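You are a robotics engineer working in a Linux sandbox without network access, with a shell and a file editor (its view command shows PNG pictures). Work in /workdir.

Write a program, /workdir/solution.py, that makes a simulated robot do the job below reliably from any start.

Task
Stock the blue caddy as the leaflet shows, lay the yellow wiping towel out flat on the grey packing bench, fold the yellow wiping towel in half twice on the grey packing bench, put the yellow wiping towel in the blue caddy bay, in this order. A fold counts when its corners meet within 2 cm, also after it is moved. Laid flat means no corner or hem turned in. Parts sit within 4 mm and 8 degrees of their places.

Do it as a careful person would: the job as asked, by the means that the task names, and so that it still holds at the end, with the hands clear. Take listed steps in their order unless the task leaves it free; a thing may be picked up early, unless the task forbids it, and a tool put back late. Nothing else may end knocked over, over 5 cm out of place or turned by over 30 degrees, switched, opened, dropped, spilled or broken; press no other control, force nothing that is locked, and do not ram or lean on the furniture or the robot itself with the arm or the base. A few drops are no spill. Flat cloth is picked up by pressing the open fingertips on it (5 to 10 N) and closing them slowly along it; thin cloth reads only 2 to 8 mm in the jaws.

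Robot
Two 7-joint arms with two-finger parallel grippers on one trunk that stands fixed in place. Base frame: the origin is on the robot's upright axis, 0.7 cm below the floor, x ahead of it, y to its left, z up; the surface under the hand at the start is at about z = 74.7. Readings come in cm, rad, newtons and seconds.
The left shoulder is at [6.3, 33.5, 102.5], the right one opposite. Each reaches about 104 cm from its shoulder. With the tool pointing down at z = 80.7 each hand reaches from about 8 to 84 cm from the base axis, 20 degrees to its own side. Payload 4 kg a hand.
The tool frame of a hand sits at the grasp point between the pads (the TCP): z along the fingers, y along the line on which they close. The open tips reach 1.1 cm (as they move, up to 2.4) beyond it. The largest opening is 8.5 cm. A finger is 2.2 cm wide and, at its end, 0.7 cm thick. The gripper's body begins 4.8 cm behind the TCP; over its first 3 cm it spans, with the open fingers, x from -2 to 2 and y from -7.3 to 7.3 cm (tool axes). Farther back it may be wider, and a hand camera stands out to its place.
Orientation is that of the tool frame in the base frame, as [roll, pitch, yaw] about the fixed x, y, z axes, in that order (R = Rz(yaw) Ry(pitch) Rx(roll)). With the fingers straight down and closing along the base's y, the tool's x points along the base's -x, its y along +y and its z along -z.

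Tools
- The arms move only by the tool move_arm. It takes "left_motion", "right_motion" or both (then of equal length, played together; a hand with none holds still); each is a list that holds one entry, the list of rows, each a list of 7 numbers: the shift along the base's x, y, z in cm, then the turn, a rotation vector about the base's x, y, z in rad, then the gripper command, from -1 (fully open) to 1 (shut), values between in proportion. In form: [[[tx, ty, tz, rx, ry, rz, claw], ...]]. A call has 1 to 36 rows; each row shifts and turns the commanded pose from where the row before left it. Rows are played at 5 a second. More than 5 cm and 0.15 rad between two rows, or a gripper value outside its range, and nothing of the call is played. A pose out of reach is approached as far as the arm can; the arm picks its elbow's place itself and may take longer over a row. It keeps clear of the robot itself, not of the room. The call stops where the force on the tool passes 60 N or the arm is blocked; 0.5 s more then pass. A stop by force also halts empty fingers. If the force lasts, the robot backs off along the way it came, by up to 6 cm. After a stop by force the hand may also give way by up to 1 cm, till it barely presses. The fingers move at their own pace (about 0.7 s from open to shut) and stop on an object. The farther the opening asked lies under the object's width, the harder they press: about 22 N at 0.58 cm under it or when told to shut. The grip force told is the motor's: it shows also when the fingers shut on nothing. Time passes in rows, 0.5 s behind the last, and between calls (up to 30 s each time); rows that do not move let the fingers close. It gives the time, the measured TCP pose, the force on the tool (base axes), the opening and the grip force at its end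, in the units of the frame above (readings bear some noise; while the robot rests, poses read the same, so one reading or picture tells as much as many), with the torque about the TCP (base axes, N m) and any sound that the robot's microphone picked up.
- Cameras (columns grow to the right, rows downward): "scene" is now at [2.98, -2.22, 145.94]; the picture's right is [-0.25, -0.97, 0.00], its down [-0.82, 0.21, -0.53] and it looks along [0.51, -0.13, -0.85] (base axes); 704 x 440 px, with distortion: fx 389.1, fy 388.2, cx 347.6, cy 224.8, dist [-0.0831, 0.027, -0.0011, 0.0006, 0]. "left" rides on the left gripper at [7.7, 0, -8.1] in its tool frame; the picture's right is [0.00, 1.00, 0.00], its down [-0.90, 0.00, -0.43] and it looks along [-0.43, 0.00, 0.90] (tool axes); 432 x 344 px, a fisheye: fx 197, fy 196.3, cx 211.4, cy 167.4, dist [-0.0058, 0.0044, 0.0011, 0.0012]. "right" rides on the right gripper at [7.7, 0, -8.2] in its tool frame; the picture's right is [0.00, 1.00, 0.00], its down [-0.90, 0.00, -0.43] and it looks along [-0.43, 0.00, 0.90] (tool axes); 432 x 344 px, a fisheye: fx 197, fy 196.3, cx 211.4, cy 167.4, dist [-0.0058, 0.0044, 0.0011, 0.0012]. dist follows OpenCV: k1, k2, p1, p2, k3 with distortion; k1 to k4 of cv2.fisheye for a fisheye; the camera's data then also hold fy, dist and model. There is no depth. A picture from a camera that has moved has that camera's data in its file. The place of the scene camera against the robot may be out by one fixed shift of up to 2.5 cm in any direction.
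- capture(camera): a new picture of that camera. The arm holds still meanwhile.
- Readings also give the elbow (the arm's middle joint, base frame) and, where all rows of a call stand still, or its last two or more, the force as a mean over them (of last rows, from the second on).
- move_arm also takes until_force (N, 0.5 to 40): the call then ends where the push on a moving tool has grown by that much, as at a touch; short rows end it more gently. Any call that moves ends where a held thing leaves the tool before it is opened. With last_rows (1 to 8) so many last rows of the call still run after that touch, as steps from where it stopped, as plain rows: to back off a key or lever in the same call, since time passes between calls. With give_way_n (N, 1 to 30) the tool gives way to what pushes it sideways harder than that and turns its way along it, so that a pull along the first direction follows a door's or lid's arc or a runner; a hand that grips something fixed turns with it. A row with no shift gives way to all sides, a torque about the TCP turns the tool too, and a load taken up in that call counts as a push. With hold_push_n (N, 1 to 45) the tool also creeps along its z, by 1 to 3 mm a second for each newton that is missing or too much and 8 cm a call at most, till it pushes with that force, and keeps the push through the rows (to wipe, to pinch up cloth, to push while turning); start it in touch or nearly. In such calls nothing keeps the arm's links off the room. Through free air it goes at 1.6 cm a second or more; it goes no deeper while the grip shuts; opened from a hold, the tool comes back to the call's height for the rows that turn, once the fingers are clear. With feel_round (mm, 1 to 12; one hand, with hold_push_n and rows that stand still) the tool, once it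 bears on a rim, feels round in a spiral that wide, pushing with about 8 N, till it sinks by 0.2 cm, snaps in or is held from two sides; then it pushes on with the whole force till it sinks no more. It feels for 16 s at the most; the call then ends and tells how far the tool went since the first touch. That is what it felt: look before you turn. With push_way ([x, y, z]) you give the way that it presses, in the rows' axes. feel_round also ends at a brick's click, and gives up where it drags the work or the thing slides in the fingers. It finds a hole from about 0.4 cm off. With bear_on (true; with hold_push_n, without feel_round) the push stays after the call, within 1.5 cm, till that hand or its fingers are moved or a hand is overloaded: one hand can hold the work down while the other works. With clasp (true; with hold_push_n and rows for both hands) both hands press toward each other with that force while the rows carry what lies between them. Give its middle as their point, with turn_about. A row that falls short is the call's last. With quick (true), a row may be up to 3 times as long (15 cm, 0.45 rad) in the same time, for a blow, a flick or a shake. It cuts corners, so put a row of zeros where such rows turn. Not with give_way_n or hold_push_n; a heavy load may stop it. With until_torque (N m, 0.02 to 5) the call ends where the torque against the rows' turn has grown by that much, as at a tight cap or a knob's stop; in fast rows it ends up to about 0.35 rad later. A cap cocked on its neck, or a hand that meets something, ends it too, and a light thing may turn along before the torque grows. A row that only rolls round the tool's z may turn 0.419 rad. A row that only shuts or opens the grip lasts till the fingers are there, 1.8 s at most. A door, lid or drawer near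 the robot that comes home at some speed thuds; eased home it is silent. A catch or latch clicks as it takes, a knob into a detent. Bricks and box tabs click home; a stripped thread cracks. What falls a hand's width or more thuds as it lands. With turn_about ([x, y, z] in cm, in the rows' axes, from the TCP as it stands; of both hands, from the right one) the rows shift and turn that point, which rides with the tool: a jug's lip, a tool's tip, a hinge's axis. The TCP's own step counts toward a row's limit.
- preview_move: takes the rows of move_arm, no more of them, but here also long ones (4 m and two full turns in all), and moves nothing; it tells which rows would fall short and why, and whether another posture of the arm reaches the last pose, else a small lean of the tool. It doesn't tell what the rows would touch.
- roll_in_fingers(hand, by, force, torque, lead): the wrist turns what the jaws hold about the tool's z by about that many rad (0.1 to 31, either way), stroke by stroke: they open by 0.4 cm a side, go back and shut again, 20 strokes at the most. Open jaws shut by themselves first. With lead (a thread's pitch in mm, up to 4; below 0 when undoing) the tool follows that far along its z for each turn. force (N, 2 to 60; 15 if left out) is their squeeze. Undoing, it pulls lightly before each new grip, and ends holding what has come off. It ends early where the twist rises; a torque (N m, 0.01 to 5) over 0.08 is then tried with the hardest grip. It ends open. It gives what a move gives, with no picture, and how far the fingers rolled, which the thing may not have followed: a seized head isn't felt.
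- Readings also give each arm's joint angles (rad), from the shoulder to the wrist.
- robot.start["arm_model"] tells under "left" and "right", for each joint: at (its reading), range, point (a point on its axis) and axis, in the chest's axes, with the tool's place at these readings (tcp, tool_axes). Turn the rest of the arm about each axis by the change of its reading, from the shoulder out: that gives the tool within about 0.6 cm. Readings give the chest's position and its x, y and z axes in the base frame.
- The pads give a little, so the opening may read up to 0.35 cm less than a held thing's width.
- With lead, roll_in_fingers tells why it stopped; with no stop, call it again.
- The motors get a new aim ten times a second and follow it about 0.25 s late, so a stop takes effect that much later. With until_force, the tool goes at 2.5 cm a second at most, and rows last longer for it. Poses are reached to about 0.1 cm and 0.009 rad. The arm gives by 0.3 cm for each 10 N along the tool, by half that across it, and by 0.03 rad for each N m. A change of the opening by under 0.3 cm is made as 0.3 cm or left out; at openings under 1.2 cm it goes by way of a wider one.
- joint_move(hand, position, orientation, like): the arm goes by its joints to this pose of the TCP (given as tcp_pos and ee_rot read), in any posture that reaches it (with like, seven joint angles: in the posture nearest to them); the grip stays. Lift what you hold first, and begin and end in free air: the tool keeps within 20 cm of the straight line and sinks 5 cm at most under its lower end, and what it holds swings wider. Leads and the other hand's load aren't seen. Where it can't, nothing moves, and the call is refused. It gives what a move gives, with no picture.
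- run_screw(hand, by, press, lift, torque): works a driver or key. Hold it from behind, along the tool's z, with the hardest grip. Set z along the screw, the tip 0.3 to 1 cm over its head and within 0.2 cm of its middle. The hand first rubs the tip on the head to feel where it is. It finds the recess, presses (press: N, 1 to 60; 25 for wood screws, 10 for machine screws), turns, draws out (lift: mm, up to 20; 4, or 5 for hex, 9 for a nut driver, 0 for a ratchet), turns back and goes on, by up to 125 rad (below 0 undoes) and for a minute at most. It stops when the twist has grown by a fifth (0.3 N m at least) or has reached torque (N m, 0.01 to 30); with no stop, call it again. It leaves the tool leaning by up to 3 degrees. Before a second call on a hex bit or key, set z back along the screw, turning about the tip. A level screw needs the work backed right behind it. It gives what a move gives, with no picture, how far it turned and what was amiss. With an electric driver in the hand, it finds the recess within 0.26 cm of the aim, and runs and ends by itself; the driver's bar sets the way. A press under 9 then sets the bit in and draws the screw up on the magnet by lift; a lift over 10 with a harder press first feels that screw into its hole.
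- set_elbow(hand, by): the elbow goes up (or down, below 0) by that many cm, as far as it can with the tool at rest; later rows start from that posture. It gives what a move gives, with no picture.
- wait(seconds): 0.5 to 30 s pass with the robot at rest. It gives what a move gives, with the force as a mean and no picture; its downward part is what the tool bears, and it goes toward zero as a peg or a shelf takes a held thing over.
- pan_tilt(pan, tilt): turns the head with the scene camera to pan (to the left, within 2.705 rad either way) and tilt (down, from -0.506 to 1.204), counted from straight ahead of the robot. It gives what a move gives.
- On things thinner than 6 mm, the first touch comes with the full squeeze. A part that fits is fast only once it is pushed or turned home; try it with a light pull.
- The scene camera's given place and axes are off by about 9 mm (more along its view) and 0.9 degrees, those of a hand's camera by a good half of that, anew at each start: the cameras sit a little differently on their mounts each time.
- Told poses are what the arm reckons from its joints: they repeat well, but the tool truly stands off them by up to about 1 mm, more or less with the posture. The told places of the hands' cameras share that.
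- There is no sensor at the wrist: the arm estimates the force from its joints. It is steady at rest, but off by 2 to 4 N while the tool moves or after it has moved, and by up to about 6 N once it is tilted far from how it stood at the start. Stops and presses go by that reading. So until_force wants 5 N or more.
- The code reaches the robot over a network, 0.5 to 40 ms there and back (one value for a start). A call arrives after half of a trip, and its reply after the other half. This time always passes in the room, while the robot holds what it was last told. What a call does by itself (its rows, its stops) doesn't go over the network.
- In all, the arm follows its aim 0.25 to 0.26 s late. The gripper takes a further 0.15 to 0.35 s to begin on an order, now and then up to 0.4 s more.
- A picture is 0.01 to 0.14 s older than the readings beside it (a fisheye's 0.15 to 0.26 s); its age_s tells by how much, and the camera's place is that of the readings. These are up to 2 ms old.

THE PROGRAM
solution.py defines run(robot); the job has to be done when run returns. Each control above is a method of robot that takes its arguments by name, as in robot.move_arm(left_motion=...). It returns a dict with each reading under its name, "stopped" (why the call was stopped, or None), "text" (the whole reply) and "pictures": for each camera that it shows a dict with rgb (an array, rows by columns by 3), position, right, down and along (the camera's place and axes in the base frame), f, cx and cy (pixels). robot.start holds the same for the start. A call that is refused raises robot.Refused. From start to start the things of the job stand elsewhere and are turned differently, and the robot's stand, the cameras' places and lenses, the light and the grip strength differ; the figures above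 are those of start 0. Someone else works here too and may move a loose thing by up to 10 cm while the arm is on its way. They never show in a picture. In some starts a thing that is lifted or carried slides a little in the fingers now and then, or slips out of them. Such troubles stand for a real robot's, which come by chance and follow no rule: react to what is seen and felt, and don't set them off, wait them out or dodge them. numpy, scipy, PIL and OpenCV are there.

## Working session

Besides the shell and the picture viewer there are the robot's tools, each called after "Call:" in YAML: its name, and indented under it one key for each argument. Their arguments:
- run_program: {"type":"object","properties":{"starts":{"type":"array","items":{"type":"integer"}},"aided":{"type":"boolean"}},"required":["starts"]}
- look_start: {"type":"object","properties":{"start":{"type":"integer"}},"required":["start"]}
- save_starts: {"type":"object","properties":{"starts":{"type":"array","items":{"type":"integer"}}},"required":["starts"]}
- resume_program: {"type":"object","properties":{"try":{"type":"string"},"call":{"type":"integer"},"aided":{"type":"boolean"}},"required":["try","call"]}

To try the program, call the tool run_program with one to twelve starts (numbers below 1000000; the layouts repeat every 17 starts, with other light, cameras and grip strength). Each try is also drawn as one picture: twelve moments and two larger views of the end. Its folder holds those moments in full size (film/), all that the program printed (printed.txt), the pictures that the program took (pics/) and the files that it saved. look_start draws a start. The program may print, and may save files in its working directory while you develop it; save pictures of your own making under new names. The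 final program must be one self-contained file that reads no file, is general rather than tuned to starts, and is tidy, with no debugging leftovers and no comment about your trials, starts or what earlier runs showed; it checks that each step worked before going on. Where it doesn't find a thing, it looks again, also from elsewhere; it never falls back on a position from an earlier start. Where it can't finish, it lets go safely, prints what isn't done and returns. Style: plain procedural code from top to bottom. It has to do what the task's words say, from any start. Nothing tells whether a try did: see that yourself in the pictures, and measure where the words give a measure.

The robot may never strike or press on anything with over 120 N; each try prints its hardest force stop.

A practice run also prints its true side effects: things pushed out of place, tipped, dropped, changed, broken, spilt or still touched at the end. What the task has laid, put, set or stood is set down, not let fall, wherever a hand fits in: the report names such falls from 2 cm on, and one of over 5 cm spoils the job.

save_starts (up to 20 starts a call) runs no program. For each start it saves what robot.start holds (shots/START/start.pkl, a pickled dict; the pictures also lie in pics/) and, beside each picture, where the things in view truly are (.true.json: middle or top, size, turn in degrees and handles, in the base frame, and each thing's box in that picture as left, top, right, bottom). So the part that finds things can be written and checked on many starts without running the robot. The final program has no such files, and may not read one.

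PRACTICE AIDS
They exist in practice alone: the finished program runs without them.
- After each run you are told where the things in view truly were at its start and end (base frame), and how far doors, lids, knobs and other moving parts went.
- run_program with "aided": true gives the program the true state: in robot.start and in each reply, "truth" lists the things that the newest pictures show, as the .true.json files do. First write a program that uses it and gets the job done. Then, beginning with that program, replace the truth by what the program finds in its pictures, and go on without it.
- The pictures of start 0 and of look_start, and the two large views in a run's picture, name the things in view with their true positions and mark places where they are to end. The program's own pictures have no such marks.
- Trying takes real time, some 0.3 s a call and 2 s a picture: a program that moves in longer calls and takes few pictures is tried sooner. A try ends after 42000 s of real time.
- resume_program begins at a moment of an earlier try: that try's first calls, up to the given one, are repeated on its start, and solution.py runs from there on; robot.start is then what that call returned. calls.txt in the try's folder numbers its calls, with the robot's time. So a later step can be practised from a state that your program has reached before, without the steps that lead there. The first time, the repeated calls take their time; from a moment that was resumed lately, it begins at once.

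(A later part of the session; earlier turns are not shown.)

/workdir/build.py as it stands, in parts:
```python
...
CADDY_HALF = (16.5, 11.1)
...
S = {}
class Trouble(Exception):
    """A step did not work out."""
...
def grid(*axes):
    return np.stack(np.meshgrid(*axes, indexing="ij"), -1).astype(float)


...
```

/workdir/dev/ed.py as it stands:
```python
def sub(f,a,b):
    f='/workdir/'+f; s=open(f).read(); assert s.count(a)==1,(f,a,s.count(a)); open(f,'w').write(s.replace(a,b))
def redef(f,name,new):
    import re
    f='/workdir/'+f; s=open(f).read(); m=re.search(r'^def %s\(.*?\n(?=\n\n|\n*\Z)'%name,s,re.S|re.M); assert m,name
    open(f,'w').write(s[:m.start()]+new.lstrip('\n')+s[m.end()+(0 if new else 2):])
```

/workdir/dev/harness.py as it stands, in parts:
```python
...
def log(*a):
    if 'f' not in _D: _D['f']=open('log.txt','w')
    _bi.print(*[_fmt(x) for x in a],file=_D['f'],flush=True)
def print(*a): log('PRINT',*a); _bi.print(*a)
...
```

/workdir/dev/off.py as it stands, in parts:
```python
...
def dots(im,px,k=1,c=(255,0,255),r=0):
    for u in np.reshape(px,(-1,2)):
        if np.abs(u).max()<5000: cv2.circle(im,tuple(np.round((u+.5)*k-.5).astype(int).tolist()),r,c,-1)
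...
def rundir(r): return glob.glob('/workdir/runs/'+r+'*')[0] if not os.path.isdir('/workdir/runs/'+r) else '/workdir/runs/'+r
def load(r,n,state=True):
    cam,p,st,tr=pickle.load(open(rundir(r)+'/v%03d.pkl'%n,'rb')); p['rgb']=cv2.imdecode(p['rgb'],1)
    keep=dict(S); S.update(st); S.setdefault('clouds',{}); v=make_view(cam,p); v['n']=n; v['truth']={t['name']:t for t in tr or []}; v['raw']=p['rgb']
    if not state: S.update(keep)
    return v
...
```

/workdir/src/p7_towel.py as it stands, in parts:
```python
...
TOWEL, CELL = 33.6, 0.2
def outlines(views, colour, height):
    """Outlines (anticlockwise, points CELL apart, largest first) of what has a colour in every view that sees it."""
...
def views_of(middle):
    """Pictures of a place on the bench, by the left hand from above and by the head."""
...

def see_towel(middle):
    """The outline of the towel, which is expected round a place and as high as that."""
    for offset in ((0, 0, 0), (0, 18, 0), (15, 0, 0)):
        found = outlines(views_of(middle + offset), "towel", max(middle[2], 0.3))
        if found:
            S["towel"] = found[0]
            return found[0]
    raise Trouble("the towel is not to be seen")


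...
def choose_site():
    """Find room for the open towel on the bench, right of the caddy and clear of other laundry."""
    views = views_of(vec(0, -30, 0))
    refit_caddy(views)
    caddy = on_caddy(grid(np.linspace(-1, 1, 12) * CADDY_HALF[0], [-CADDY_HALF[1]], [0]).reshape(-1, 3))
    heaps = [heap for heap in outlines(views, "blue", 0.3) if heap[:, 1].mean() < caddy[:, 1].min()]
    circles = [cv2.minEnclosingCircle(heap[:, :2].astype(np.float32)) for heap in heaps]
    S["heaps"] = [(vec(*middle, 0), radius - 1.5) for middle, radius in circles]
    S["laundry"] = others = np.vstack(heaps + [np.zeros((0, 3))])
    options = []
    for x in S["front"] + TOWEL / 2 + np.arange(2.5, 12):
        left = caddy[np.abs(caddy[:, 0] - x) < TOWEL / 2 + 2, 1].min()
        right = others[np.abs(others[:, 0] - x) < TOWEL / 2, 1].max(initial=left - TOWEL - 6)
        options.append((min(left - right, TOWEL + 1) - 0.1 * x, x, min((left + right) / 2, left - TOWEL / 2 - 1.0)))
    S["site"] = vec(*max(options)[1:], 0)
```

```bash
cd /workdir && cat src/p5_items.py src/p6_stock.py
```

```text
# ------------------------------------------------------- finding the parts

FOUND, GONE = 0.2, 0.07

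# These look alike from both ends, but for lettering on the top; with the least contrast that it has.
LETTERED = {"grease tub": 0.11, "fuse tube": 0.04}


def part_shape(name):
    """Heights and radii of a part's rims, its faces' outward normals and their colours."""
    z, r = np.array([(0, 0)] + [row[:2] for row in PROFILES[name]], float).T
    return z, r, unit(np.stack([np.diff(z), -np.diff(r)], -1)), [row[2] for row in PROFILES[name]]


def part_height(name):
    return PROFILES[name][-1][0]


def seen_from(view, foot, axis):
    """The camera's distance from and height along a part's axis, and axes that face it."""
    sight = camera_pose(view)[0].astype(foot.dtype) - foot
    height = np.sum(sight * axis, -1, keepdims=True)
    toward = unit(sight - height * axis)
    return np.sum(sight * toward, -1, keepdims=True), height, np.stack([toward, np.cross(axis, toward), axis], -2)


def on_part(name, foot, sight, z, r, cos, sin):
    """Points on a part's surface, and whether the part itself leaves them in sight."""
    away, height, axes = sight
    x, y = np.broadcast_arrays(r * cos + 0 * away, r * sin)
    seen = np.ones(x.shape, bool)
    for rim_z, rim_r, _ in PROFILES[name][:-1]:
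        t = (rim_z - z) / (height - z + 1e-5)
        seen &= (t < 0.002) | (t > 1) | ((x + t * (away - x)) ** 2 + (y - t * y) ** 2 > (rim_r - 0.02) ** 2)
    local = np.stack([x, y, z + 0 * x], -1).astype(foot.dtype)
    return foot[..., None, :] + local @ axes, seen


def part_edges(name, foot, axis, view, fine=True):
    """The outline and creases of a part (or of many poses of it) in a picture."""
    z, r, normal, colour = part_shape(name)
    sight = away, height, axes = seen_from(view, foot, axis)
    rims, sides = [], []
    for k in range(1, len(z) - 1):
        crease = colour[k] != colour[k - 1] or normal[k] @ normal[k - 1] < 0.8
        count = (16 if r[k] < 1.6 else 24) if fine else 8
        rims += [(z[k], r[k], (i + 0.5) * 2 * np.pi / count, *normal[k - 1], *normal[k], crease) for i in range(count)]
        count = int(np.ceil((z[k + 1] - z[k]) / (0.5 if fine else 2.0)))
        rise = (np.arange(count) + 0.5) / max(count, 1)
        sides += [(z[k] + t * (z[k + 1] - z[k]), r[k] + t * (r[k + 1] - r[k]), normal[k, 1] / normal[k, 0], sign)
                  for t in rise for sign in (-1, 1)]
    rim_z, rim_r, angle, out1, up1, out2, up2, crease = np.array(rims, foot.dtype).T
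    side_z, side_r, slope, sign = np.array(sides, foot.dtype).T
    lower = out1 * (away * np.cos(angle) - rim_r) + up1 * (height - rim_z) > 0
    upper = out2 * (away * np.cos(angle) - rim_r) + up2 * (height - rim_z) > 0
    graze = np.clip((side_r - slope * (height - side_z)) / (away + 1e-5), -1, 1)
    cos = np.concatenate([np.cos(angle) + 0 * away, graze], -1)
    sin = np.concatenate([np.sin(angle) + 0 * away, sign * np.sqrt(1 - graze ** 2)], -1)
    points, seen = on_part(name, foot, sight, np.r_[rim_z, side_z], np.r_[rim_r, side_r], cos, sin)
    seen &= np.concatenate([(lower ^ upper) | (lower & (crease > 0)), np.abs(graze) < 0.97], -1)
    round_, taper = np.r_[0 * angle + 1, 0 * slope], np.r_[0 * angle, -slope]
    tangents = np.stack([taper * cos - round_ * sin, taper * sin + round_ * cos, 1 - round_ + 0 * cos], -1) @ axes
    return (*project_edges(view, points, tangents), seen, points)


def part_patches(name, foot, axis, view):
    """Pixels on a part's faces, the colour due at each, and which can be seen."""
    z, r, normal, colour = part_shape(name)
    sight = away, height, _ = seen_from(view, foot, axis)
    rows = [(z[k] + t * (z[k + 1] - z[k]), r[k] + t * (r[k + 1] - r[k]), angle, *normal[k], k)
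            for k in range(len(colour)) if np.hypot(z[k + 1] - z[k], r[k + 1] - r[k]) > 0.5
            for t, angle in ((0.3, -0.7), (0.3, 0.7), (0.7, -0.6), (0.7, 0.6))]
    z, r, angle, out, up, face = np.array(rows, foot.dtype).T
    points, seen = on_part(name, foot, sight, z, r, np.cos(angle), np.sin(angle))
    seen &= out * (away * np.cos(angle) - r) + up * (height - z) > 0.2 * np.hypot(away, height - z)
    return project(view, points), [colour[int(k)] for k in face], seen, points


def pose_scores(name, feet, axes, views, fine=False):
    """For many poses of a part, how well its edges and colours show (each up to 1), and on how many patches."""
    feet, axes = feet.astype(np.float32), axes.astype(np.float32)
    sums = np.zeros((4, len(feet)))
    for view, start in itertools.product(views, range(0, len(feet), 3000)):
        some = slice(start, start + 3000)
        pixels, normals, seen, points = part_edges(name, feet[some], axes[some], view, fine)
        seen &= in_sight(view, pixels)
        if fine:
            seen &= unhidden(view, points.reshape(-1, 3), name).reshape(seen.shape)
        sums[:2, some] += (edge_strength(view, pixels, normals) * seen).sum(1), seen.sum(1)
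        pixels, colours, seen, points = part_patches(name, feet[some], axes[some], view)
        seen &= in_sight(view, pixels)
        if fine:
            seen &= unhidden(view, points.reshape(-1, 3), name).reshape(seen.shape)
        for colour in sorted(set(colours)):
            which = np.array(colours) == colour
            sums[2, some] += (sample(colour_map(view, colour), pixels[:, which]) * seen[:, which]).sum(1)
        sums[3, some] += seen.sum(1)
    return sums[0] / (sums[1] + 12), sums[2] / (sums[3] + 3), sums[3]


def fit_part(name, foot, axis, views, reaches=(4, 2.5, 1.5), shift=0.5, tilt=0.03):
    """Refine a part's pose.  Returns foot, axis, a score and the doubt about its place."""
    half = part_height(name) / 2
    middle, across = foot + half * axis, np.linalg.svd(axis[None])[2][1:]
    free = {id(view): unhidden(view, part_edges(name, foot, axis, view)[3], name) for view in views}

    def moved(x):
        new_axis = unit(axis + x[3:] @ across)
        return middle + x[:3] - half * new_axis, new_axis

    def edges(x, view):
        pixels, normals, seen, _ = part_edges(name, *moved(x), view)
        return pixels, normals, seen & free[id(view)]

    x, error, matched = fit_edges(views, edges, np.r_[shift * np.ones(3), tilt, tilt], reaches)
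    foot, axis = moved(x)
    edge, colour, _ = pose_scores(name, foot[None], axis[None], views, fine=True)
    return foot, axis, float(np.sqrt(max(edge[0], 0) * matched) * colour[0]), float(length(error[:2]))


def over_insert(points):
    local = own_axes(points, S["caddy"])
    return np.all(np.abs(local[..., :2]) < CADDY_HALF, -1) & (local[..., 0] > INSERT_FRONT)


def standing_poses(name, low, high):
    cell = 0.3 if name == "brush" else 0.35
    feet = grid(np.arange(low[0], high[0], cell), np.arange(low[1], high[1], cell), [0.2]).reshape(-1, 3)
    raised = [feet]
    if S["stand"] is not None:
        raised.append(feet[np.all(np.abs(own_axes(feet, S["stand"])[:, :2]) < STAND_HALF, 1)] + UP * (STAND_TOP - 0.2))
    feet = np.vstack(raised + [feet[over_insert(feet)] + UP * (INSERT_TOP - 0.2)])
    return feet, np.tile(UP, (len(feet), 1))


def fallen_poses(name, low, high, rests=((0.03, 0.2), (0.03, 2.3), (0.35, 0.2), (-0.3, 0.2))):
    """Poses in which a part lies; rests are its slopes, each with the height of what its lower end lies on."""
    height, radius = part_height(name), part_shape(name)[1].max()
    spots = grid(np.arange(low[0], high[0], 0.7), np.arange(low[1], high[1], 0.7), [0]).reshape(-1, 3)
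    feet, axes = [], []
    for (slope, lift), yaw in itertools.product(rests, range(0, 360, 15)):
        axis = yawed(np.radians(yaw)) @ vec(np.cos(slope), 0, np.sin(slope))
        feet.append(spots + UP * (radius * np.cos(slope) + lift + abs(axis[2]) * height / 2) - axis * height / 2)
        axes.append(np.tile(axis, (len(spots), 1)))
    return np.vstack(feet).astype(np.float32), np.vstack(axes).astype(np.float32)


def leaning_poses(name, low, high):
    return fallen_poses(name, low, high, list(itertools.product(np.arange(-1.25, 1.3, 0.25), np.arange(0.2, 3.8, 0.7))))


def likely_poses(name, feet, axes, views):
    """The poses whose axis runs through space that has the part's colours."""
    z, _, _, colours = part_shape(name)
    low, high = feet.min(0) - [15, 15, 0], feet.max(0) + 15
    low[2], high[2] = 0, 19
    space = grid(*[np.arange(a, b + 0.8, 0.8) for a, b in zip(low, high)])
    votes = np.zeros(len(feet), np.float32)
    for colour in sorted(set(colours) - {"white", "steel"}):
        agreed, count = colour_at(views, space, colour)
        agreed *= count / (count + 0.5)
        for k in np.flatnonzero((np.array(colours) == colour) & (np.diff(z) > 1)):
            for along in (0.75 * z[k] + 0.25 * z[k + 1], 0.25 * z[k] + 0.75 * z[k + 1]):
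                cells = np.clip(np.rint((feet + along * axes - low) / 0.8).astype(int), 0, np.array(agreed.shape) - 1)
                votes += agreed[tuple(cells.T)]
    return np.flatnonzero(votes >= 0.6 * votes.max())


def search_part(name, views, low, high, poses=standing_poses):
    """The best fit of a part between two corners of the bench, as fit_part gives it."""
    feet, axes = poses(name, low, high)
    keep = likely_poses(name, feet, axes, views)
    keep = keep[loose_distance(feet[keep] + axes[keep] * (part_height(name) - 0.8), name) > 0.3]
    feet, axes = feet[keep], axes[keep]
    # From above, an empty hole looks much like the grey brush.
    trust = np.where(over_insert(feet) & (name == "brush"), 0.5, 1.0)
    score = np.prod(pose_scores(name, feet, axes, views)[:2], 0) * trust
    best = None, None, 0.0, np.inf
    for _ in range(4 if len(score) else 0):
        k = score.argmax()
        tilt = 0.03 if poses is standing_poses else 0.15
        foot, axis, merit, doubt = fit_part(name, feet[k].astype(float), axes[k].astype(float), views, tilt=tilt)
        best = max(best, (foot, axis, merit * trust[k] / (1 + 16 * doubt ** 2), doubt), key=lambda fit: fit[2])
        score[length(feet - feet[k]) < 1.2] = -1
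        if best[2] > 0.6:
            break
    return best


def refind(name, views):
    """Fit a part anew within a centimetre of where it was last seen."""
    foot, axis = S["parts"][name]
    steps = np.arange(-1.05, 1.1, 0.15)
    feet = foot + grid(steps, steps, [0]).reshape(-1, 3)
    edge, colour, _ = pose_scores(name, feet, np.tile(axis, (len(feet), 1)), views)
    doubts = (vec(0.2, 0.2, 0.1), 0.01) if abs(axis[2]) > 0.995 else (0.2, 0.06)
    return fit_part(name, feet[np.argmax(edge * (colour + 0.2))], axis, views, (3, 2, 1.5), *doubts)


def is_gone(name, views):
    """Whether the views show the place of a part well, but not the part."""
    foot, axis = S["parts"][name]
    return pose_scores(name, foot[None], axis[None], views, fine=True)[2][0] >= 6 and refind(name, views)[2] < GONE


def lettering(name, middle, normal, views):
    """Whether an end of a part shows lettering (above 0) or is plain (below 0); 0 if it is not to be seen."""
    disc = np.vstack([share * circle(12) for share in (0.15, 0.35, 0.55)]) @ np.linalg.svd([normal])[2][1:]
    points, contrasts = middle + PROFILES[name][0][1] * disc, []
    for view in views:
        pixels, sight = project(view, points), unit(camera_pose(view)[0] - middle)
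        if sight @ normal > 0.35 and np.all(in_sight(view, pixels) & unhidden(view, points, name)):
            contrasts.append(np.log(sample(view["rgb"], pixels).sum(1)).std())
    return np.log(np.median(contrasts) / LETTERED[name]) if contrasts else 0.0


def place_parts(views, names, right, may_lie):
    """Note where the views show the named parts; those in may_lie are sought last, and also lying."""
    low, high = (S["front"] - 1, right), (S["back"] + 2, S["wall"])
    may_lie = S["fallen"].union(may_lie)
    for name in sorted(names, key=lambda name: name in may_lie):
        fits = [search_part(name, views, low, high)]
        if name in may_lie or fits[0][2] < 1.4 * FOUND:
            fits.append(search_part(name, views, low, high, fallen_poses))
            middles = [foot + part_height(name) / 2 * axis for foot, axis, score, _ in fits if 0 < score < 2 * FOUND]
            fits += [search_part(name, views, middle - 2.8, middle + 2.9, leaning_poses) for middle in middles]
        foot, axis, score, _ = max(fits, key=lambda fit: fit[2])
        if score > FOUND:
            axis = UP if axis[2] > 0.995 else axis
            top = foot + part_height(name) * axis
            if axis[2] < 0.9:
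                S["fallen"].add(name)
            reversed_ = (name in LETTERED and name in S["fallen"]
                         and lettering(name, foot, -axis, views) > lettering(name, top, axis, views))
            S["parts"][name] = (top, -axis) if reversed_ else (foot, axis)


def survey(may_lie=()):
    """Look over the supplies and find the parts that are not yet stocked."""
    rise("left")
    S["parts"] = {name: S["parts"][name] for name in S["stocked"]}
    views = tour([(16, 4, 24, 100, 10), (-6, 4, 24, 90, 10), (-12, 8, 23, 135, 0)])
    refit_caddy(views)
    if S["stand"] is None:
        measure_bench(views)
    side, near, far = min(S["wall"] - 13, S["stand"][1]), S["front"] + 5, S["back"] - 14
    views += tour([(near, side - 1, 21, 100, -5), (near, side, 21, 180, 0), ((2 * near + far) / 3, side, 21, 180, 0),
                   ((near + 2 * far) / 3, side, 21, 180, -10), (far, side, 21, 180, -25),
                   (far, side - 4, 21, 150, -25), (8, side - 1, 21, 100, -5)])
    place_parts(views, [name for name in HOLES if name not in S["parts"]], -18, may_lie)
    measure_bench(views)
    missing = [name for name in HOLES if name not in S["parts"]]
    if missing:
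        views += tour([(far, 0, 21, 180, -25), (far, -25, 21, 180, -30), (-5, -22, 21, 180, 0), (-8, -2, 21, 180, 0)])
        place_parts(views, missing, -45, missing)


# -------------------------------------------------- planning a part's carry
# A place is a part's foot and axis.  A hold is the same in tool axes, and the
# part's width between the jaws.

# For each part: the height above its foot that the fingertips keep clear of, and its width above that.
GRIPS = {
    "hydrometer": (10.6, 3.6), "water bottle": (8.0, 4.8), "grease tub": (3.6, 4.4), "soda bottle": (6.0, 3.9),
    "minus adapter": (3.2, 1.7), "plus adapter": (3.2, 1.7), "fuse tube": (4.2, 2.6), "brush": (5.6, 2.7),
}
GRIP_GAP, RELEASE_GAP, ARRIVAL = 1.6, 1.0, 5.0
MAP_CORNER, MAP_CELL = np.array([-28.0, -22.0, 0.0]), 0.5


def stands(place):
    return place[1][2] > 0.95


def side_hold(name, lean, aside=0.0, height=None):
    """A hold by the sides, at a height or else near the top."""
    (lowest, width), (z, r, _, _), R = GRIPS[name], part_shape(name), tool_down(0, lean)
    if height is None:
        height = lowest + PAD * (abs(R[0, 2]) + abs(R[2, 2]))
    else:
        width = 2 * np.interp(height + vec(-1.5, 0, 1.5), z[1:-1], r[1:-1]).max()
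    return vec(0, 0, tip_reach(width) - PAD) - vec(aside, 0, height) @ R, UP @ R, width


def possible_holds(name):
    """Holds on a part, each with a small penalty.  One that has fallen over may be taken anywhere, also by its ends."""
    height = part_height(name)
    if stands(S["parts"][name]):
        holds = [(0.004 * abs(lean - 8), side_hold(name, lean)) for lean in range(-48, 73, 8)]
    else:
        holds = [(0.4 * abs(aside) + 0.1 * (at == PAD), side_hold(name, lean, aside, at)) for lean, aside, at in
                 itertools.product(range(-180, 180, 10), (0.0, 0.4, -0.4, 0.8, -0.8), (None, height / 2, PAD))]
        holds += [(0.3 - 0.2 * depth, (vec(0, -sign * height / 2, tip_reach(height) - depth), vec(0, sign, 0), height))
                  for sign, depth in itertools.product((1, -1), (0.2, 0.6, 1.1)) if height + GRIP_GAP < WIDEST]
    return [(penalty, hold) for penalty, hold in holds
            if part_distance(hand_cloud(hold[2] + GRIP_GAP), name, *hold[:2]).min() > 0.3]


def holding_pose(hold, place, like, lift=0.0):
    """The tool pose, turned much like an orientation, at which a held part is at or above a place."""
    R = shortest_turn(like @ hold[1], place[1]) @ like
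    return place[0] - R @ hold[0] + lift * UP, R


def roomy_poses(name, hold, place, gap):
    """Poses from above in which the hand, opened by gap, has room round a part, each with a merit up to 1."""
    outer, inner = shortest_turn(UP, place[1]), shortest_turn(hold[1], UP)
    ways = [outer @ yawed(heading(place[1]) + spin) @ inner for spin in np.arange(24) * np.pi / 12]
    poses = [holding_pose(hold, place, R) for R in ways if R[2, 2] < -0.25 and abs(R[2, 1]) < 0.4]
    cloud = hand_cloud(hold[2] + gap)
    room = room_distance(np.reshape([p + cloud @ R.T for p, R in poses], (-1, len(cloud), 3)), name)
    merits = np.min(room / np.clip(1.0 - 0.15 * cloud[:, 2], 0.7, 2.0), 1)
    return [(min(merit, 1.0) - 0.5 * abs(R[2, 1]), (p, R)) for merit, (p, R) in zip(merits, poses) if merit > 0.3]


def skylines(name):
    """Two maps of the bench: the heights that clear everything but a part narrowly, and well.

    The crumpled towel is taken to be anywhere on the caddy's right.
    """
    space = MAP_CORNER + grid(*[np.arange(0, size, MAP_CELL) for size in (74, 58, CLEAR_HEIGHT)])
    ground = np.where(space[..., 1] < S["caddy"][1] - CADDY_HALF[1] - 2, 7.0, CADDY_FLOOR)
    near = np.minimum(room_distance(space, name), space[..., 2] - ground) < vec(0.6, 1.3)[:, None, None, None]
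    return np.max(space[..., 2] * near, -1) + MAP_CELL / 2 + 99 * near[..., -1]


def carry_path(name, hold, grip, release, maps):
    """Tool poses from above the grip to above the release, on a low way round what stands between; or None."""
    z, r = part_shape(name)[:2]
    skin = np.vstack([np.c_[np.interp(h, z[1:-1], r[1:-1]) * circle(8), [h] * 8] for h in np.linspace(-0.7, z[-1], 7)])
    cloud = np.vstack([hold[0] + skin @ shortest_turn(UP, hold[1]).T, hand_cloud(hold[2])])
    first, last = [(p * [1, 1, 0], R) for p, R in (grip, release)]
    best, detours = (np.inf, None), [0 * UP] + [(8, 16)[k % 2] * flat_way(22.5 * k) for k in range(16)]
    for out, back in itertools.product(detours, repeat=2):
        corners = first, (first[0] + out, first[1]), (last[0] + back, last[1]), last
        way = [first] + [step for a, b in zip(corners, corners[1:]) if a[1] is not b[1] or length(a[0] - b[0]) > 0
                         for step in between(a, b, 1.8)]
        points, inner = np.array([p + cloud @ R.T for p, R in way]), np.zeros((len(way), 1), int)
        inner[2:-2] = 1
        cells = np.clip(np.rint((points - MAP_CORNER)[..., :2] / MAP_CELL).astype(int), 0, np.add(maps.shape[1:], -1))
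        needed = np.max(maps[inner, cells[..., 0], cells[..., 1]] - points[..., 2], 1)
        heights = maximum_filter1d(np.r_[grip[0][2] + 2, needed[1:-1], release[0][2] + ARRIVAL], 3)
        part = points[:, :len(skin)]
        by_edge = (part[..., 0].min(1) < S["front"] + 3) | (part[..., 1].max(1) > S["wall"] - 5)
        risk = np.sum((heights + part[..., 2].min(1)) ** 2 + 15 + 150 * by_edge)
        if risk < best[0] and heights.max() < 40:
            best = risk, [(p + height * UP, R) for (p, R), height in zip(way, heights)]
    return best[1]


def above(p, R):
    return vec(p[0], p[1], CLEAR_HEIGHT), R


def plan_transfer(name, ends):
    """How to take a part, which may be held already, to the first of some places that will do.

    Returns the hold, that place, and the tool poses from above the grip to above the release.
    """
    held, maps = S["hold"] is not None, skylines(name)
    starts = [(0.0, S["hold"], [(1.0, pose("left"))])] if held else [
        (penalty, hold, roomy_poses(name, hold, S["parts"][name], GRIP_GAP)) for penalty, hold in possible_holds(name)]
    for end in ends:
        choices, chances = [], {}
        for penalty, hold, grips in starts:
            for (a, grip), (b, release) in itertools.product(grips, grips and roomy_poses(name, hold, end, RELEASE_GAP)):
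                turning = 0.06 * angle_between(grip[1], release[1]) + 0.03 * angle_between(grip[1], tool_down(150))
                choices.append((penalty + turning - min(a, b) - 0.4 * (a + b), hold, grip, release))
        for _, hold, grip, release in sorted(choices, key=lambda choice: choice[0]):
            keys = [(k, *R.round(2).flat) for k, (_, R) in enumerate((grip, release))]
            for key, stop in zip(keys, (grip, release)):
                if key not in chances and chances.get(keys[0], 1) > 0:
                    chances[key] = 30 if held and stop is grip else 3 * (best_posture("left", [above(*stop), stop])[1] > 1)
            if all(chances.get(key, 0) > 0 for key in keys):
                carry = carry_path(name, hold, grip, release, maps) or []
                poses = [above(*grip), grip] + carry + [release, above(*release)]
                if carry and (path_ease("left", joint_angles("left"), poses[2:]) > 0 if held
                              else best_posture("left", poses)[1] > 0.5):
                    return hold, end, poses
                chances.update({key: chances[key] - 1 for key in keys})
    raise NoWay(f"the {name} cannot be reached or has no room round it")


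def free_places(name):
    """Places with room for a part, in the caddy's bay and on the bench behind it: first standing, then lying."""
    spots = on_caddy([(-4, -2, CADDY_FLOOR), (-8, -2, CADDY_FLOOR), (-4, 3, CADDY_FLOOR), (26, -6, 0)])
    spots = spots[room_distance(spots + 7 * UP, name) > 6]
    axis, radius = yawed(S["caddy"][2]) @ vec(0, -1, 0), part_shape(name)[1].max()
    return ([(spot, UP) for spot in spots]
            + [(spot + radius * UP - (part_height(name) / 2 + 3) * axis, axis) for spot in spots[:2]])


# ------------------------------------------------------- stocking the caddy

def settle(p, R):
    """Go to a pose that is near, exactly."""
    for _ in range(3):
        glide({"left": [(p, R)]}, step=1.5, rest=1)
        if length(pose("left")[0] - p) < 0.06:
            break


def slid_pose(name, views, tilts):
    """The foot and axis with which the held part matches the views best, if it slid along the pads."""
    (p, R), (foot, axis, _) = pose("left"), S["hold"]
    foot, axis, grip_height = p + R @ foot, R @ axis, (PAD * UP - foot) @ axis
    slides = grid(np.arange(-0.8, 0.85, 0.1), np.arange(-2.0, 1.05, 0.1), tilts).reshape(-1, 3)
    across = np.cross(R[:, 1], axis)
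    axes = np.cos(slides[:, 2:]) * axis + np.sin(slides[:, 2:]) * across
    feet = foot + slides[:, :1] * across + (slides[:, 1:2] + grip_height) * axis - grip_height * axes
    edge, colour, _ = pose_scores(name, feet, axes, views)
    best = np.argmax(edge * (colour + 1) / (1 + 0.15 * length(slides * [4, 1, 8])))
    return feet[best], axes[best]


def check_hold(name, tilts=(0.0,)):
    """Look whether the held part has slid in the fingers and the caddy has moved; returns whether either has.

    Tilts can only be told against a plain ground, as the rim of a hole looks like a part's foot.
    """
    views, caddy_was, (p, R) = [look("left"), look("scene")], S["caddy"], pose("left")
    S["parts"][name] = foot, axis = slid_pose(name, views, tilts)
    slid = length((foot - p - R @ S["hold"][0]) * [1, 1, 0.5]) > 0.25
    if slid:
        S["hold"] = (foot - p) @ R, axis @ R, S["hold"][2]
    refit_caddy(views[:1]) or refit_caddy(views)
    del S["parts"][name]
    return slid or length(S["caddy"] - caddy_was) > 0.5


def check_neighbours(name, views):
    """Make sure that a part and the loose ones round it have not been moved; each of those is doubted only once."""
    for other, (foot, _) in S["parts"].items():
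        if other == name or other not in S["stocked"] + S["doubted"] and length(foot - S["parts"][name][0]) < 16:
            if is_gone(other, views):
                S["doubted"].append(other)
                raise Trouble(f"the {other} is not where it was")


def descend(name, goal):
    if glide({"left": [goal]}, step=0.5, rest=1, until_force=10):
        raise Trouble(f"the hand met something on its way to the {name}")


def pick_up(name, hold, poses):
    """Grip a part after two fresh looks at it, and note how it lies in the fingers."""
    width, R = hold[2], poses[1][1]
    travel("left", poses)
    views = [look("left")]
    check_neighbours(name, views)
    clear = part_height(name) - GRIPS[name][0] + 1.0 if stands(S["parts"][name]) else 5.0
    hover = holding_pose(hold, S["parts"][name], R, clear)
    if room_distance(hover[0] + hand_cloud(WIDEST) @ R.T, name).min() < 0.8:
        set_jaws(["left"], width + GRIP_GAP)
    descend(name, hover)
    views.append(look("left"))
    foot, axis, score, _ = refind(name, views)
    if score < FOUND / 2 or is_gone(name, views[1:]) or length(foot - S["parts"][name][0]) > 1.0:
        raise Trouble(f"the {name} is not where it was")
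    S["parts"][name] = place = foot, (UP if axis[2] > 0.999 else axis)
    glide({"left": [(*holding_pose(hold, place, R, clear), width + GRIP_GAP)]}, rest=2)
    descend(name, holding_pose(hold, place, R))
    settle(*holding_pose(hold, place, R))
    set_jaws(["left"], width + 0.5, 0.0)
    if abs(opening("left") - width) > 0.6:
        raise Trouble(f"the fingers did not get the {name}")
    (p, R), along_jaws = pose("left"), [False, True, False]
    S["hold"] = (np.where(along_jaws, hold[0], (place[0] - p) @ R), unit(np.where(along_jaws, hold[1], place[1] @ R)),
                 width)
    del S["parts"][name]
    shift_hand("left", 2 * UP, step=0.7)


def insert(name, R):
    """Lower the held part into its hole, feeling for the hole if the part lands on its rim."""
    hover, tries = INSERT_TOP - CADDY_FLOOR + 0.7, 0
    offsets = [radius * yawed(heading(R[:, 1]) + np.pi / 2 + 2 * np.pi * k / count)[:, 0]
               for radius, count in ((0.0, 1), (0.18, 6), (0.36, 8)) for k in range(count)]
    for count in range(len(offsets)):
        place = seat(name) + offsets[tries], UP
        settle(*holding_pose(S["hold"], place, R, hover))
        p, R = holding_pose(S["hold"], place, R)
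        glide({"left": [(p - 0.8 * UP, R)]}, step=0.25, until_force=6)
        if pose("left")[0][2] < p[2] + 0.9:
            return
        shift_hand("left", UP * max(p[2] + hover - pose("left")[0][2], 0.7))
        tries = 0 if count % 3 == 0 and check_hold(name) else tries + 1
    raise Trouble(f"the {name} does not go into its hole")


def let_go():
    """Open the left hand just enough, take it up and open it fully."""
    S["hold"] = None
    with contextlib.suppress(Trouble):
        set_jaws(["left"], min(opening("left") + RELEASE_GAP, WIDEST))
    with contextlib.suppress(Trouble):
        shift_hand("left", 3 * UP, step=1.0)
    with contextlib.suppress(Trouble):
        rise("left")
    set_jaws(["left"], WIDEST)


def transfer(name, ends):
    """Take a part to the first of some places that the hand can bring it to."""
    hold, end, poses = plan_transfer(name, ends)
    (p, R), into_hole = poses[-2], over_insert(end[0])
    if S["hold"] is None:
        pick_up(name, hold, poses)
    glide({"left": poses[2:-2]}, step=2.0, rest=1)
    lift = pose("left")[0][2] - p[2]
    if into_hole and lift > ARRIVAL + 1:
        check_hold(name)
        end = seat(name), UP
    if lift > ARRIVAL + 1:
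        glide({"left": [holding_pose(S["hold"], end, R, height) for height in (lift, ARRIVAL)]}, step=2.0, rest=1)
    if into_hole:
        check_hold(name)
        insert(name, R)
        end = seat(name), UP
    else:
        if stands(end):
            check_hold(name, np.arange(-0.36, 0.37, 0.04))
        glide({"left": [holding_pose(S["hold"], end, R, height) for height in (ARRIVAL, 2.0)]}, step=2.0)
        glide({"left": [holding_pose(S["hold"], end, R, -1.0)]}, step=0.25, until_force=6)
    S["parts"][name] = end
    let_go()


def is_seated(name):
    """Whether a fresh look shows a part at the bottom of its hole."""
    if length(S["parts"][name][0] - seat(name)) > 1.0:
        return False
    views = [look("left"), look("scene")]
    refit_caddy(views)
    foot, axis, score, _ = fit_part(name, seat(name), UP, views, shift=vec(0.1, 0.1, 0.5), tilt=0.02)
    return score > GONE and abs(foot[2] - CADDY_FLOOR) < 0.6 and axis[2] > 0.99


def free_left_hand(name):
    """After trouble: set whatever is still held down in a free place, or else where it is, and take the hand up."""
    with contextlib.suppress(Trouble):
        if S["hold"] is not None and opening("left") > EMPTY:
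            transfer(name, free_places(name))
    with contextlib.suppress(Trouble):
        if S["hold"] is not None and opening("left") > EMPTY:
            shift_hand("left", -UP * pose("left")[0][2], step=0.4, until_force=6)
    let_go()


def stock_part(name):
    """Bring a part into its hole.  One that lies, or cannot be gripped as needed, is first stood in a free place."""
    dead_ends = 0
    for _ in range(10):
        try:
            if name not in S["parts"]:
                raise NoWay(f"the {name} is not to be seen")
            if not is_seated(name):
                transfer(name, [(seat(name), UP)] * int(stands(S["parts"][name])) + free_places(name))
                if not is_seated(name):
                    if name in S["fallen"]:
                        survey()
                    continue
            S["stocked"].append(name)
            return
        except Trouble as trouble:
            print(f"{name}: {trouble}; looking again")
            if isinstance(trouble, Slip):
                S["fallen"].add(name)
            free_left_hand(name)
            dead_ends += isinstance(trouble, NoWay)
            if dead_ends == 3:
                raise
            survey([name])
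    raise Trouble(f"the {name} could not be brought into its hole")
```

```bash
cd /workdir && cat > /tmp/lad.py <<'E'
import re,glob,sys
for a in sys.argv[1:]:
  for r in sorted(glob.glob('/workdir/runs/'+a+'*')):
    L=open(r+'/log.txt').read()
    out=[]
    for m in re.finditer(r'>> (trail|spread|turn_over)',L):
        part=L[m.end():]; e=part.find('>> '); part=part[:e] if e>0 else part
        sees=re.findall(r'TW see (\d+).* open ([\d.]+)',part)
        s=''
        for p in re.finditer(r'RES pinch ([^\n]*)\n',part):
            rest=part[p.end():].split('\n'); ws=[]
            for l in rest:
                q=re.search(r'move_ t\d+ ([lr]) \[\s*\S+\s+\S+\s+([-\d.]+)\s*\] .*? w ([\d.]+)',l)
                if not q: break
                if float(q[3])<1.6: ws.append(q[1]+q[3].lstrip('0')+('^' if float(q[2])>8 else ''))
                if float(q[2])>8: break
            s+='['+p[1].replace('0.','.').replace(' ','')+':'+' '.join(ws)+']'
        if s: out.append(m[1][:2]+s+'>'+','.join(x[1][1:] for x in sees))
    if out: print(r[-12:],' '.join(out))
E
python3 /tmp/lad.py 054 055 058
```

```text
/054_start20 tr[r.40:r.40^][l.85:l.81^][l.64:l.52^]>.52,.48,.52 sp[l.92r.52:l.81 l.85 l.81 l.75 l.68^]>.53 tr[r.72:r.44^][l.75:l.60^]>.33,.64,.67 sp[l.40r.44:l.40^]>.99
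/054_start22 tr[r.45:r.45^][l.69:l.45^][l.45:l.45^]>.52,.47,.56 sp[l.45r.69:l.39^]>.96
/054_start23 tr[r.59:r.32^][l.53:l.45^][l.49:l.49^]>.41,.44,.68 sp[l.49r.45:l.45^]>.98 sp[l.45r.45:l.38^]>.98
/054_start27 tr[r.63:r.61^][l.57:l.44^][l.48:l.44^]>.53,.56,.98 sp[l.48r.44:l.48^]>.99
/054_start28 tr[r.41:r.41^][l1.09:l1.00^][l.44:l.44^]>.38,.50,.72 sp[l.44r.41:l.41^]>.96 sp[l.59r.65:l.53^]>.98
/054_start32 tr[r.39:r.35^][l.86:l.62^][l.82:l.39 l.39^]>.39,.54,.72 sp[l.66r.47:l.59^]>.98
/054_start35 tr[r.72:r.31^][l.89:l.79^][l.43:l.43^]>.40,.47,.73 sp[l.43r.43:l.43^]>.98
/054_start42 tr[r.40:r.36^][l.65:l.65^][l.40:l.40^]>.44,.44,.69 sp[l.40r.43:l.40^]>.96 sp[l.40r.43:l.40^]>.98
/054_start46 tr[r.45:r.45^][l.85:l.72^][l.45:l.40^]>.38,.54,.72 sp[l.68r.45:l.65^]>.98
/054_start49 tr[r.45:r.40^][l.51:l.48^][l.51:l.45^]>.45,.45,.69 sp[l.48r.48:l.48^]>.98
/054_start95 tr[r.72:r.64^][l.41:l.41^][l.41:l.41^]>.36,.51,.57 sp[l.64r.43:l.41^]>.97 sp[l.43r.41:l.43^]>.98
/054_start98 tr[r.36:r.36^][l.84:l.76^][l.84:l.88 l.76 l.80 l.76 l.72^]>.44,.33,.55 sp[l.84r.36:l.72 l.72^]>.73 tr[r.40:r.40^][l.40:l.40^][l.44:l.40^]>.50,.59,.98
/055_start17 tr[r.59:r.56^][l.85:l.79^][l.40:l.40^]>.41,.51,.74 sp[l.56r.59:l.52^]>.98 tu[l.85:l.79^]>.37 sp[l.49r.68:l.40^]>.54 tr[r.43:r.43^][l.79:l.76^][l.49:l.43^]>.36,.52,.98
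/055_start18 tr[r.40:r.35^][l.73:l.64^][l.44:l.40^]>.37,.55,.63 sp[l.40r.59:l.40^]>.98 sp[l.53r.64:l.53^]>.99
/055_start19 tr[r.76:r.44 r.40^][l1.20:l.91^][l.47:l.44^]>.41,.48,.68 sp[l.44r.61:l.44^]>.98 sp[l.44r.47:l.44^]>.99 tr[r.65:r.44^][l1.08:l.80^][l.44:l.44^]>.34,.49,.52 tr[r.47:r.44^][l.72:l.61^][l.68:l.61^]>.37,.43,.51 sp[l.68r.72:l.44^]>.50 tr[r.00:]>.51 tr[r.72:r.61^][l.55:l.47^]>.36,.49
/055_start21 tr[r.40:r.36^][l.79:l.68^][l.40:l.40^]>.39,.47,.74 sp[l.43r.43:l.40^]>.98 tu[l.83:l.79^]>.34 sp[l.72r.83:r.76 r.76 r.79 r.79 l.68^]>.49 tr[r.68:r.43^][l1.08:l1.01^][l.43:l.43^]>.40,.47,.43 sp[l.40r.36:l.40^]>.42 tr[r.83:r.50 r.43^][l.61:l.58^][l.61:l.50^]>.39,.38,.62 sp[l.43r.43:l.43^]>.98
/055_start24 sp[l.64r.45:l.48^]>.50 tr[r.38:r.38^][l.80:l.64^][l.38:l.38^]>.48,.53,.98 sp[l.45r.61:l.45^]>.99 tu[l1.31:l1.28^]>.25 tr[r.64:r.51^][l.90:l.64^]>.33
/055_start25 tr[r.65:r.43^][l.84:l.72^][l.43:l.40^]>.42,.48,.65 sp[l.43r.53:l.40^]>.99 tu[l.89:l.84^]>.41 sp[l.92r.89:l.84 l.79 l.84 l.79 r.84 r.79 r.76 r.72 l.76^]>.39 tr[r.68:r.43^][l.76:l.60^][l.65:l.32^]>.34,.53,.39 tr[r.60:r.40^][l.43:l.40^][l.43:l.40^]>.53,.53,.96 sp[l.76r.43:l.68 l.65^]>.95 sp[l.43r.43:l.36^]>.98
/055_start26 tr[r.72:r.60^][l.84:l.76^][l.76:l.68 l.68^]>.39,.41,.49 tr[r.72:r.64^][l.44:l.44^][l.44:l.40^]>.47,.56,.85 sp[l.44r.44:l.44^]>.97 sp[l.44r.48:l.44^]>.00 tu[l1.72:l1.24^]>.27 tr[r1.36:r1.32 r1.24 r1.16 r1.12 r1.00^][l.52:l.44^]>.27,.21,.22 sp[l.48r.84:r.76 r.36 l.44^]>.35 tr[r.76:r.60 r.60^][l.96:l.92^]>.36,.31,.33
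/055_start27 tr[r.53:r.53^][l.63:l.44^][l.44:l.44^]>.49,.57,.97 sp[l.48r.76:r.44 l.48^]>.00 tu[l1.51:l1.11^]>.21 tr[r1.15:r.67 r.48^][l.48:l.44^]>.37,.42,.45 sp[l.92r.92:l.88 l.63 r.88 r.80 r.57 l.61^]>.62 tr[r.57:r.44^][l.76:l.63^][l.48:l.44^]>.37,.53,.96 sp[l.80r.48:l.53 l.53^]>.97
/055_start29 tr[r.00:]>.30 tr[r.75:r.71 r.71^][l.65:l.41^][l.44:l.44^]>.38,.51,.80 sp[l.48r.48:l.48^]>.98 sp[l.44r.44:l.41^]>.98 tu[l.92:l.88^]>.32 sp[l.68r1.09:r1.09 r1.05 r1.05 r1.05 l.61^]>.41 tr[r.44:r.44^][l.61:l.44^][l.71:l.65^]>.59,.54,.76 sp[l.44r.41:l.44^]>.97
/055_start33 sp[l.89r.49:l.57 l.51^]>.48 tr[r.57:r.57^][l.43:l.41^][l.43:l.43^]>.39,.57,.99 sp[l.43r.43:l.41^]>.99 sp[l.49r.43:l.43^]>.99 tu[l.92:l.84^]>.25 sp[l.68r.89:r.57 l.59^]>.38 tr[r1.08:r.68 r.65^][l1.08:l.81^]>.31,.32,.33 tr[r.89:r.81 r.76 r.73 r.68 r.65^][l.43:l.43^][l.65:l.41^]>.45,.56,.61 sp[l.65r.81:r.73 r.41]>
/055_start49 tr[r.72:r.40^][l.67:l.48^][l.45:l.45^]>.45,.60,.74 sp[l.51r.48:l.48^]>.93 sp[l.61r.45:l.45^]>.98 tu[l1.25:l1.04^]>.26 tr[r.80:r.72 r.64^][l.48:l.45^][l.48:l.45^]>.35,.41,.51 sp[l.48r.48:l.48^]>.41 tr[r.80:r.77 r.67 r.61^][l.29:l.29^][l.45:l.32^]>.39,.54,.84 sp[l.61r.48:l.45^]>.99
/055_start95 tr[r.43:r.43^][l.75:l.67^][l.41:l.41^]>.40,.53,.72 sp[l.43r.43:l.41^]>.99 tu[l.87:l.84^]>.38 tr[r.41:r.00^]>.37 sp[l.61r.81:r.75 r.43 l.49^]>.61 tr[r.41:r.41^][l.41:l.41^][l.43:l.41^]>.43,.55,.72 sp[l.43r.41:l.41^]>.97
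058_start104 tr[r.45:r.40^][l.85:l.80^][l.45:l.45^]>.45,.45,.71 sp[l.45r.40:l.45^]>.98
058_start106 tr[r.80:r.36 r.36^][l1.24:l1.04^][l.44:l.44^]>.40,.46,.70 sp[l.44r.44:l.44^]>.96 sp[l.44r.44:l.44^]>.99 tu[l.92:l.88 l.84 l.84 l.84 l.84^]>.21 tr[r1.12:r.92 r.88 r.76 r.76 r.72^][l1.32:l.88^]>.34,.32,.33 sp[l1.04r.36:l1.04 l.60 l.60^]>.38 tr[r1.00:r.72 r.64^][l1.00:l.84^]>.45,.35,.36 sp[l.80r.48:l.52 l.48^]>.50 tr[r.48:r.44^][l.64:l.44^][l.44:l.44^]>.39,.60,.95 sp[l.44r.76:r.44 l.44^]>.97 sp[l.44r.60:l.44^]>
058_start107 tr[r.41:r.35^][l.68:l.65^]>.33,.27,.27 tr[r.73:r.65 r.59^][l.68:l.65^]>.48,.35,.36 sp[l1.24r.73:l1.08 l1.00 l.92 l.84 r.68 l.81^]>.33 tr[r.43:r.43^][l.57:l.49^][l.73:l.73 l.59 l.59^]>.35,.52,.58 sp[l.65r.41:l.68^]>.50 tr[r.59:r.43^][l.24:l.00^]>.44,.40 tr[r.41:r.41^][l.59:l.49^][l.65:l.41^]>.39,.50,.70 sp[l.41r.41:l.41^]>.96 sp[l.41r.41:l.35^]>.98 tu[l.81:l.68 l.68^]>.41 tr[r.51:r.43^][l.27:l.00^]>.34,.22 tr[r1.00:r.89 r.84 r.00]>.22 tr[r.73:r.59 r.43^][l.41:l.41^]>.35,.60,.62 tr[r.35:r.32^][l.43:l.41^][l.43:l.41^]>.50,.48,.60 sp[l.41r.41:l.41^]>.94 sp[l.59r.43:l.57^]>
058_start112 tr[r.41:r.36^][l.65:l.43^][l.43:l.43^]>.50,.52,.67 sp[l.77r.48:l.41 l.41^]>.96 tu[l.84:l.60 l.55^]>.24 tr[r.67:r.53^][l.79:l.72^]>.27,.29,.30 tr[r.67:r.43^][l.65:l.53^][l.48:l.48^]>.39,.54,.58 sp[l.48r.48:l.48^]>.98
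058_start114 tr[r.40:r.40^]>.44,.32 sp[l.65r.72:l.65^]>
```

```bash
cd /workdir && cp -r src dev/src_059 && cat > /tmp/e.py <<'E'
exec(open('/workdir/dev/ed.py').read())
# laundry
redef('src/p7_towel.py','see_towel','''
def see_laundry(views):
    """Note where other cloth lies on the caddy's right; returns its outlines."""
    heaps = [heap for heap in outlines(views, "blue", 0.3) if heap[:, 1].mean() < S["caddy"][1] - CADDY_HALF[1] - 12]
    S["laundry"] = np.vstack([S["laundry"]] + [heap[::2] for heap in heaps])
    return heaps


def see_towel(middle):
    """The outline of the towel, which is expected round a place and as high as that."""
    for offset in ((0, 0, 0), (0, 18, 0), (15, 0, 0)):
        views = views_of(middle + offset)
        see_laundry(views)
        for S["towel"] in outlines(views, "towel", max(middle[2], 0.3)):
            return S["towel"]
    raise Trouble("the towel is not to be seen")
''')
sub('src/p7_towel.py','''        for S["towel"] in outlines(views, "towel", max(middle[2], 0.3)):
            return S["towel"]
''','''        found = outlines(views, "towel", max(middle[2], 0.3))
        if found:
            S["towel"] = found[0]
            return found[0]
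''')
sub('src/p7_towel.py','''    heaps = [heap for heap in outlines(views, "blue", 0.3) if heap[:, 1].mean() < caddy[:, 1].min()]
    circles = [cv2.minEnclosingCircle(heap[:, :2].astype(np.float32)) for heap in heaps]
''','''    circles = [cv2.minEnclosingCircle(heap[:, :2].astype(np.float32)) for heap in see_laundry(views)]
''')
sub('src/p7_towel.py','''    S["laundry"] = others = np.vstack(heaps + [np.zeros((0, 3))])
    options = []
''','''    others, options = S["laundry"], []
''')
E
python3 /tmp/e.py; cat > dev/e28.py <<'E'
# laundry outlines over a run
exec(open('/workdir/dev/off.py').read())
ims=[]
for r in sys.argv[1:]:
    L=open(rundir(r)+'/log.txt').read(); im=np.zeros((480,660,3),'u1')
    px=lambda p: np.c_[(25-p[:,1])*6,(50-p[:,0])*6]
    ns=[int(n) for n in re.findall(r'TW see (\d+)',L)]
    for k,n in enumerate(ns):
        v=load(r,n-1); w=load(r,n)
        if k==0: dots(im,px(S['laundry']),c=(0,255,0),r=2); dots(im,px(S['site']+TOWEL/2*grid([-1,1],[-1,1],[0]).reshape(-1,3)),c=(0,255,255),r=3)
        for h in see_laundry([v,w]): dots(im,px(h),c=(255,int(255*k/len(ns)),255-int(255*k/len(ns))))
    ims.append(im)
cv2.imwrite('v/a.png',np.vstack([np.hstack(ims[i:i+2]) for i in range(0,len(ims),2)]))
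E
rm -f v/a.png; python3 dev/e28.py 058_start104 058_start106 058_start107 058_start112
```

```text
(no output)
```

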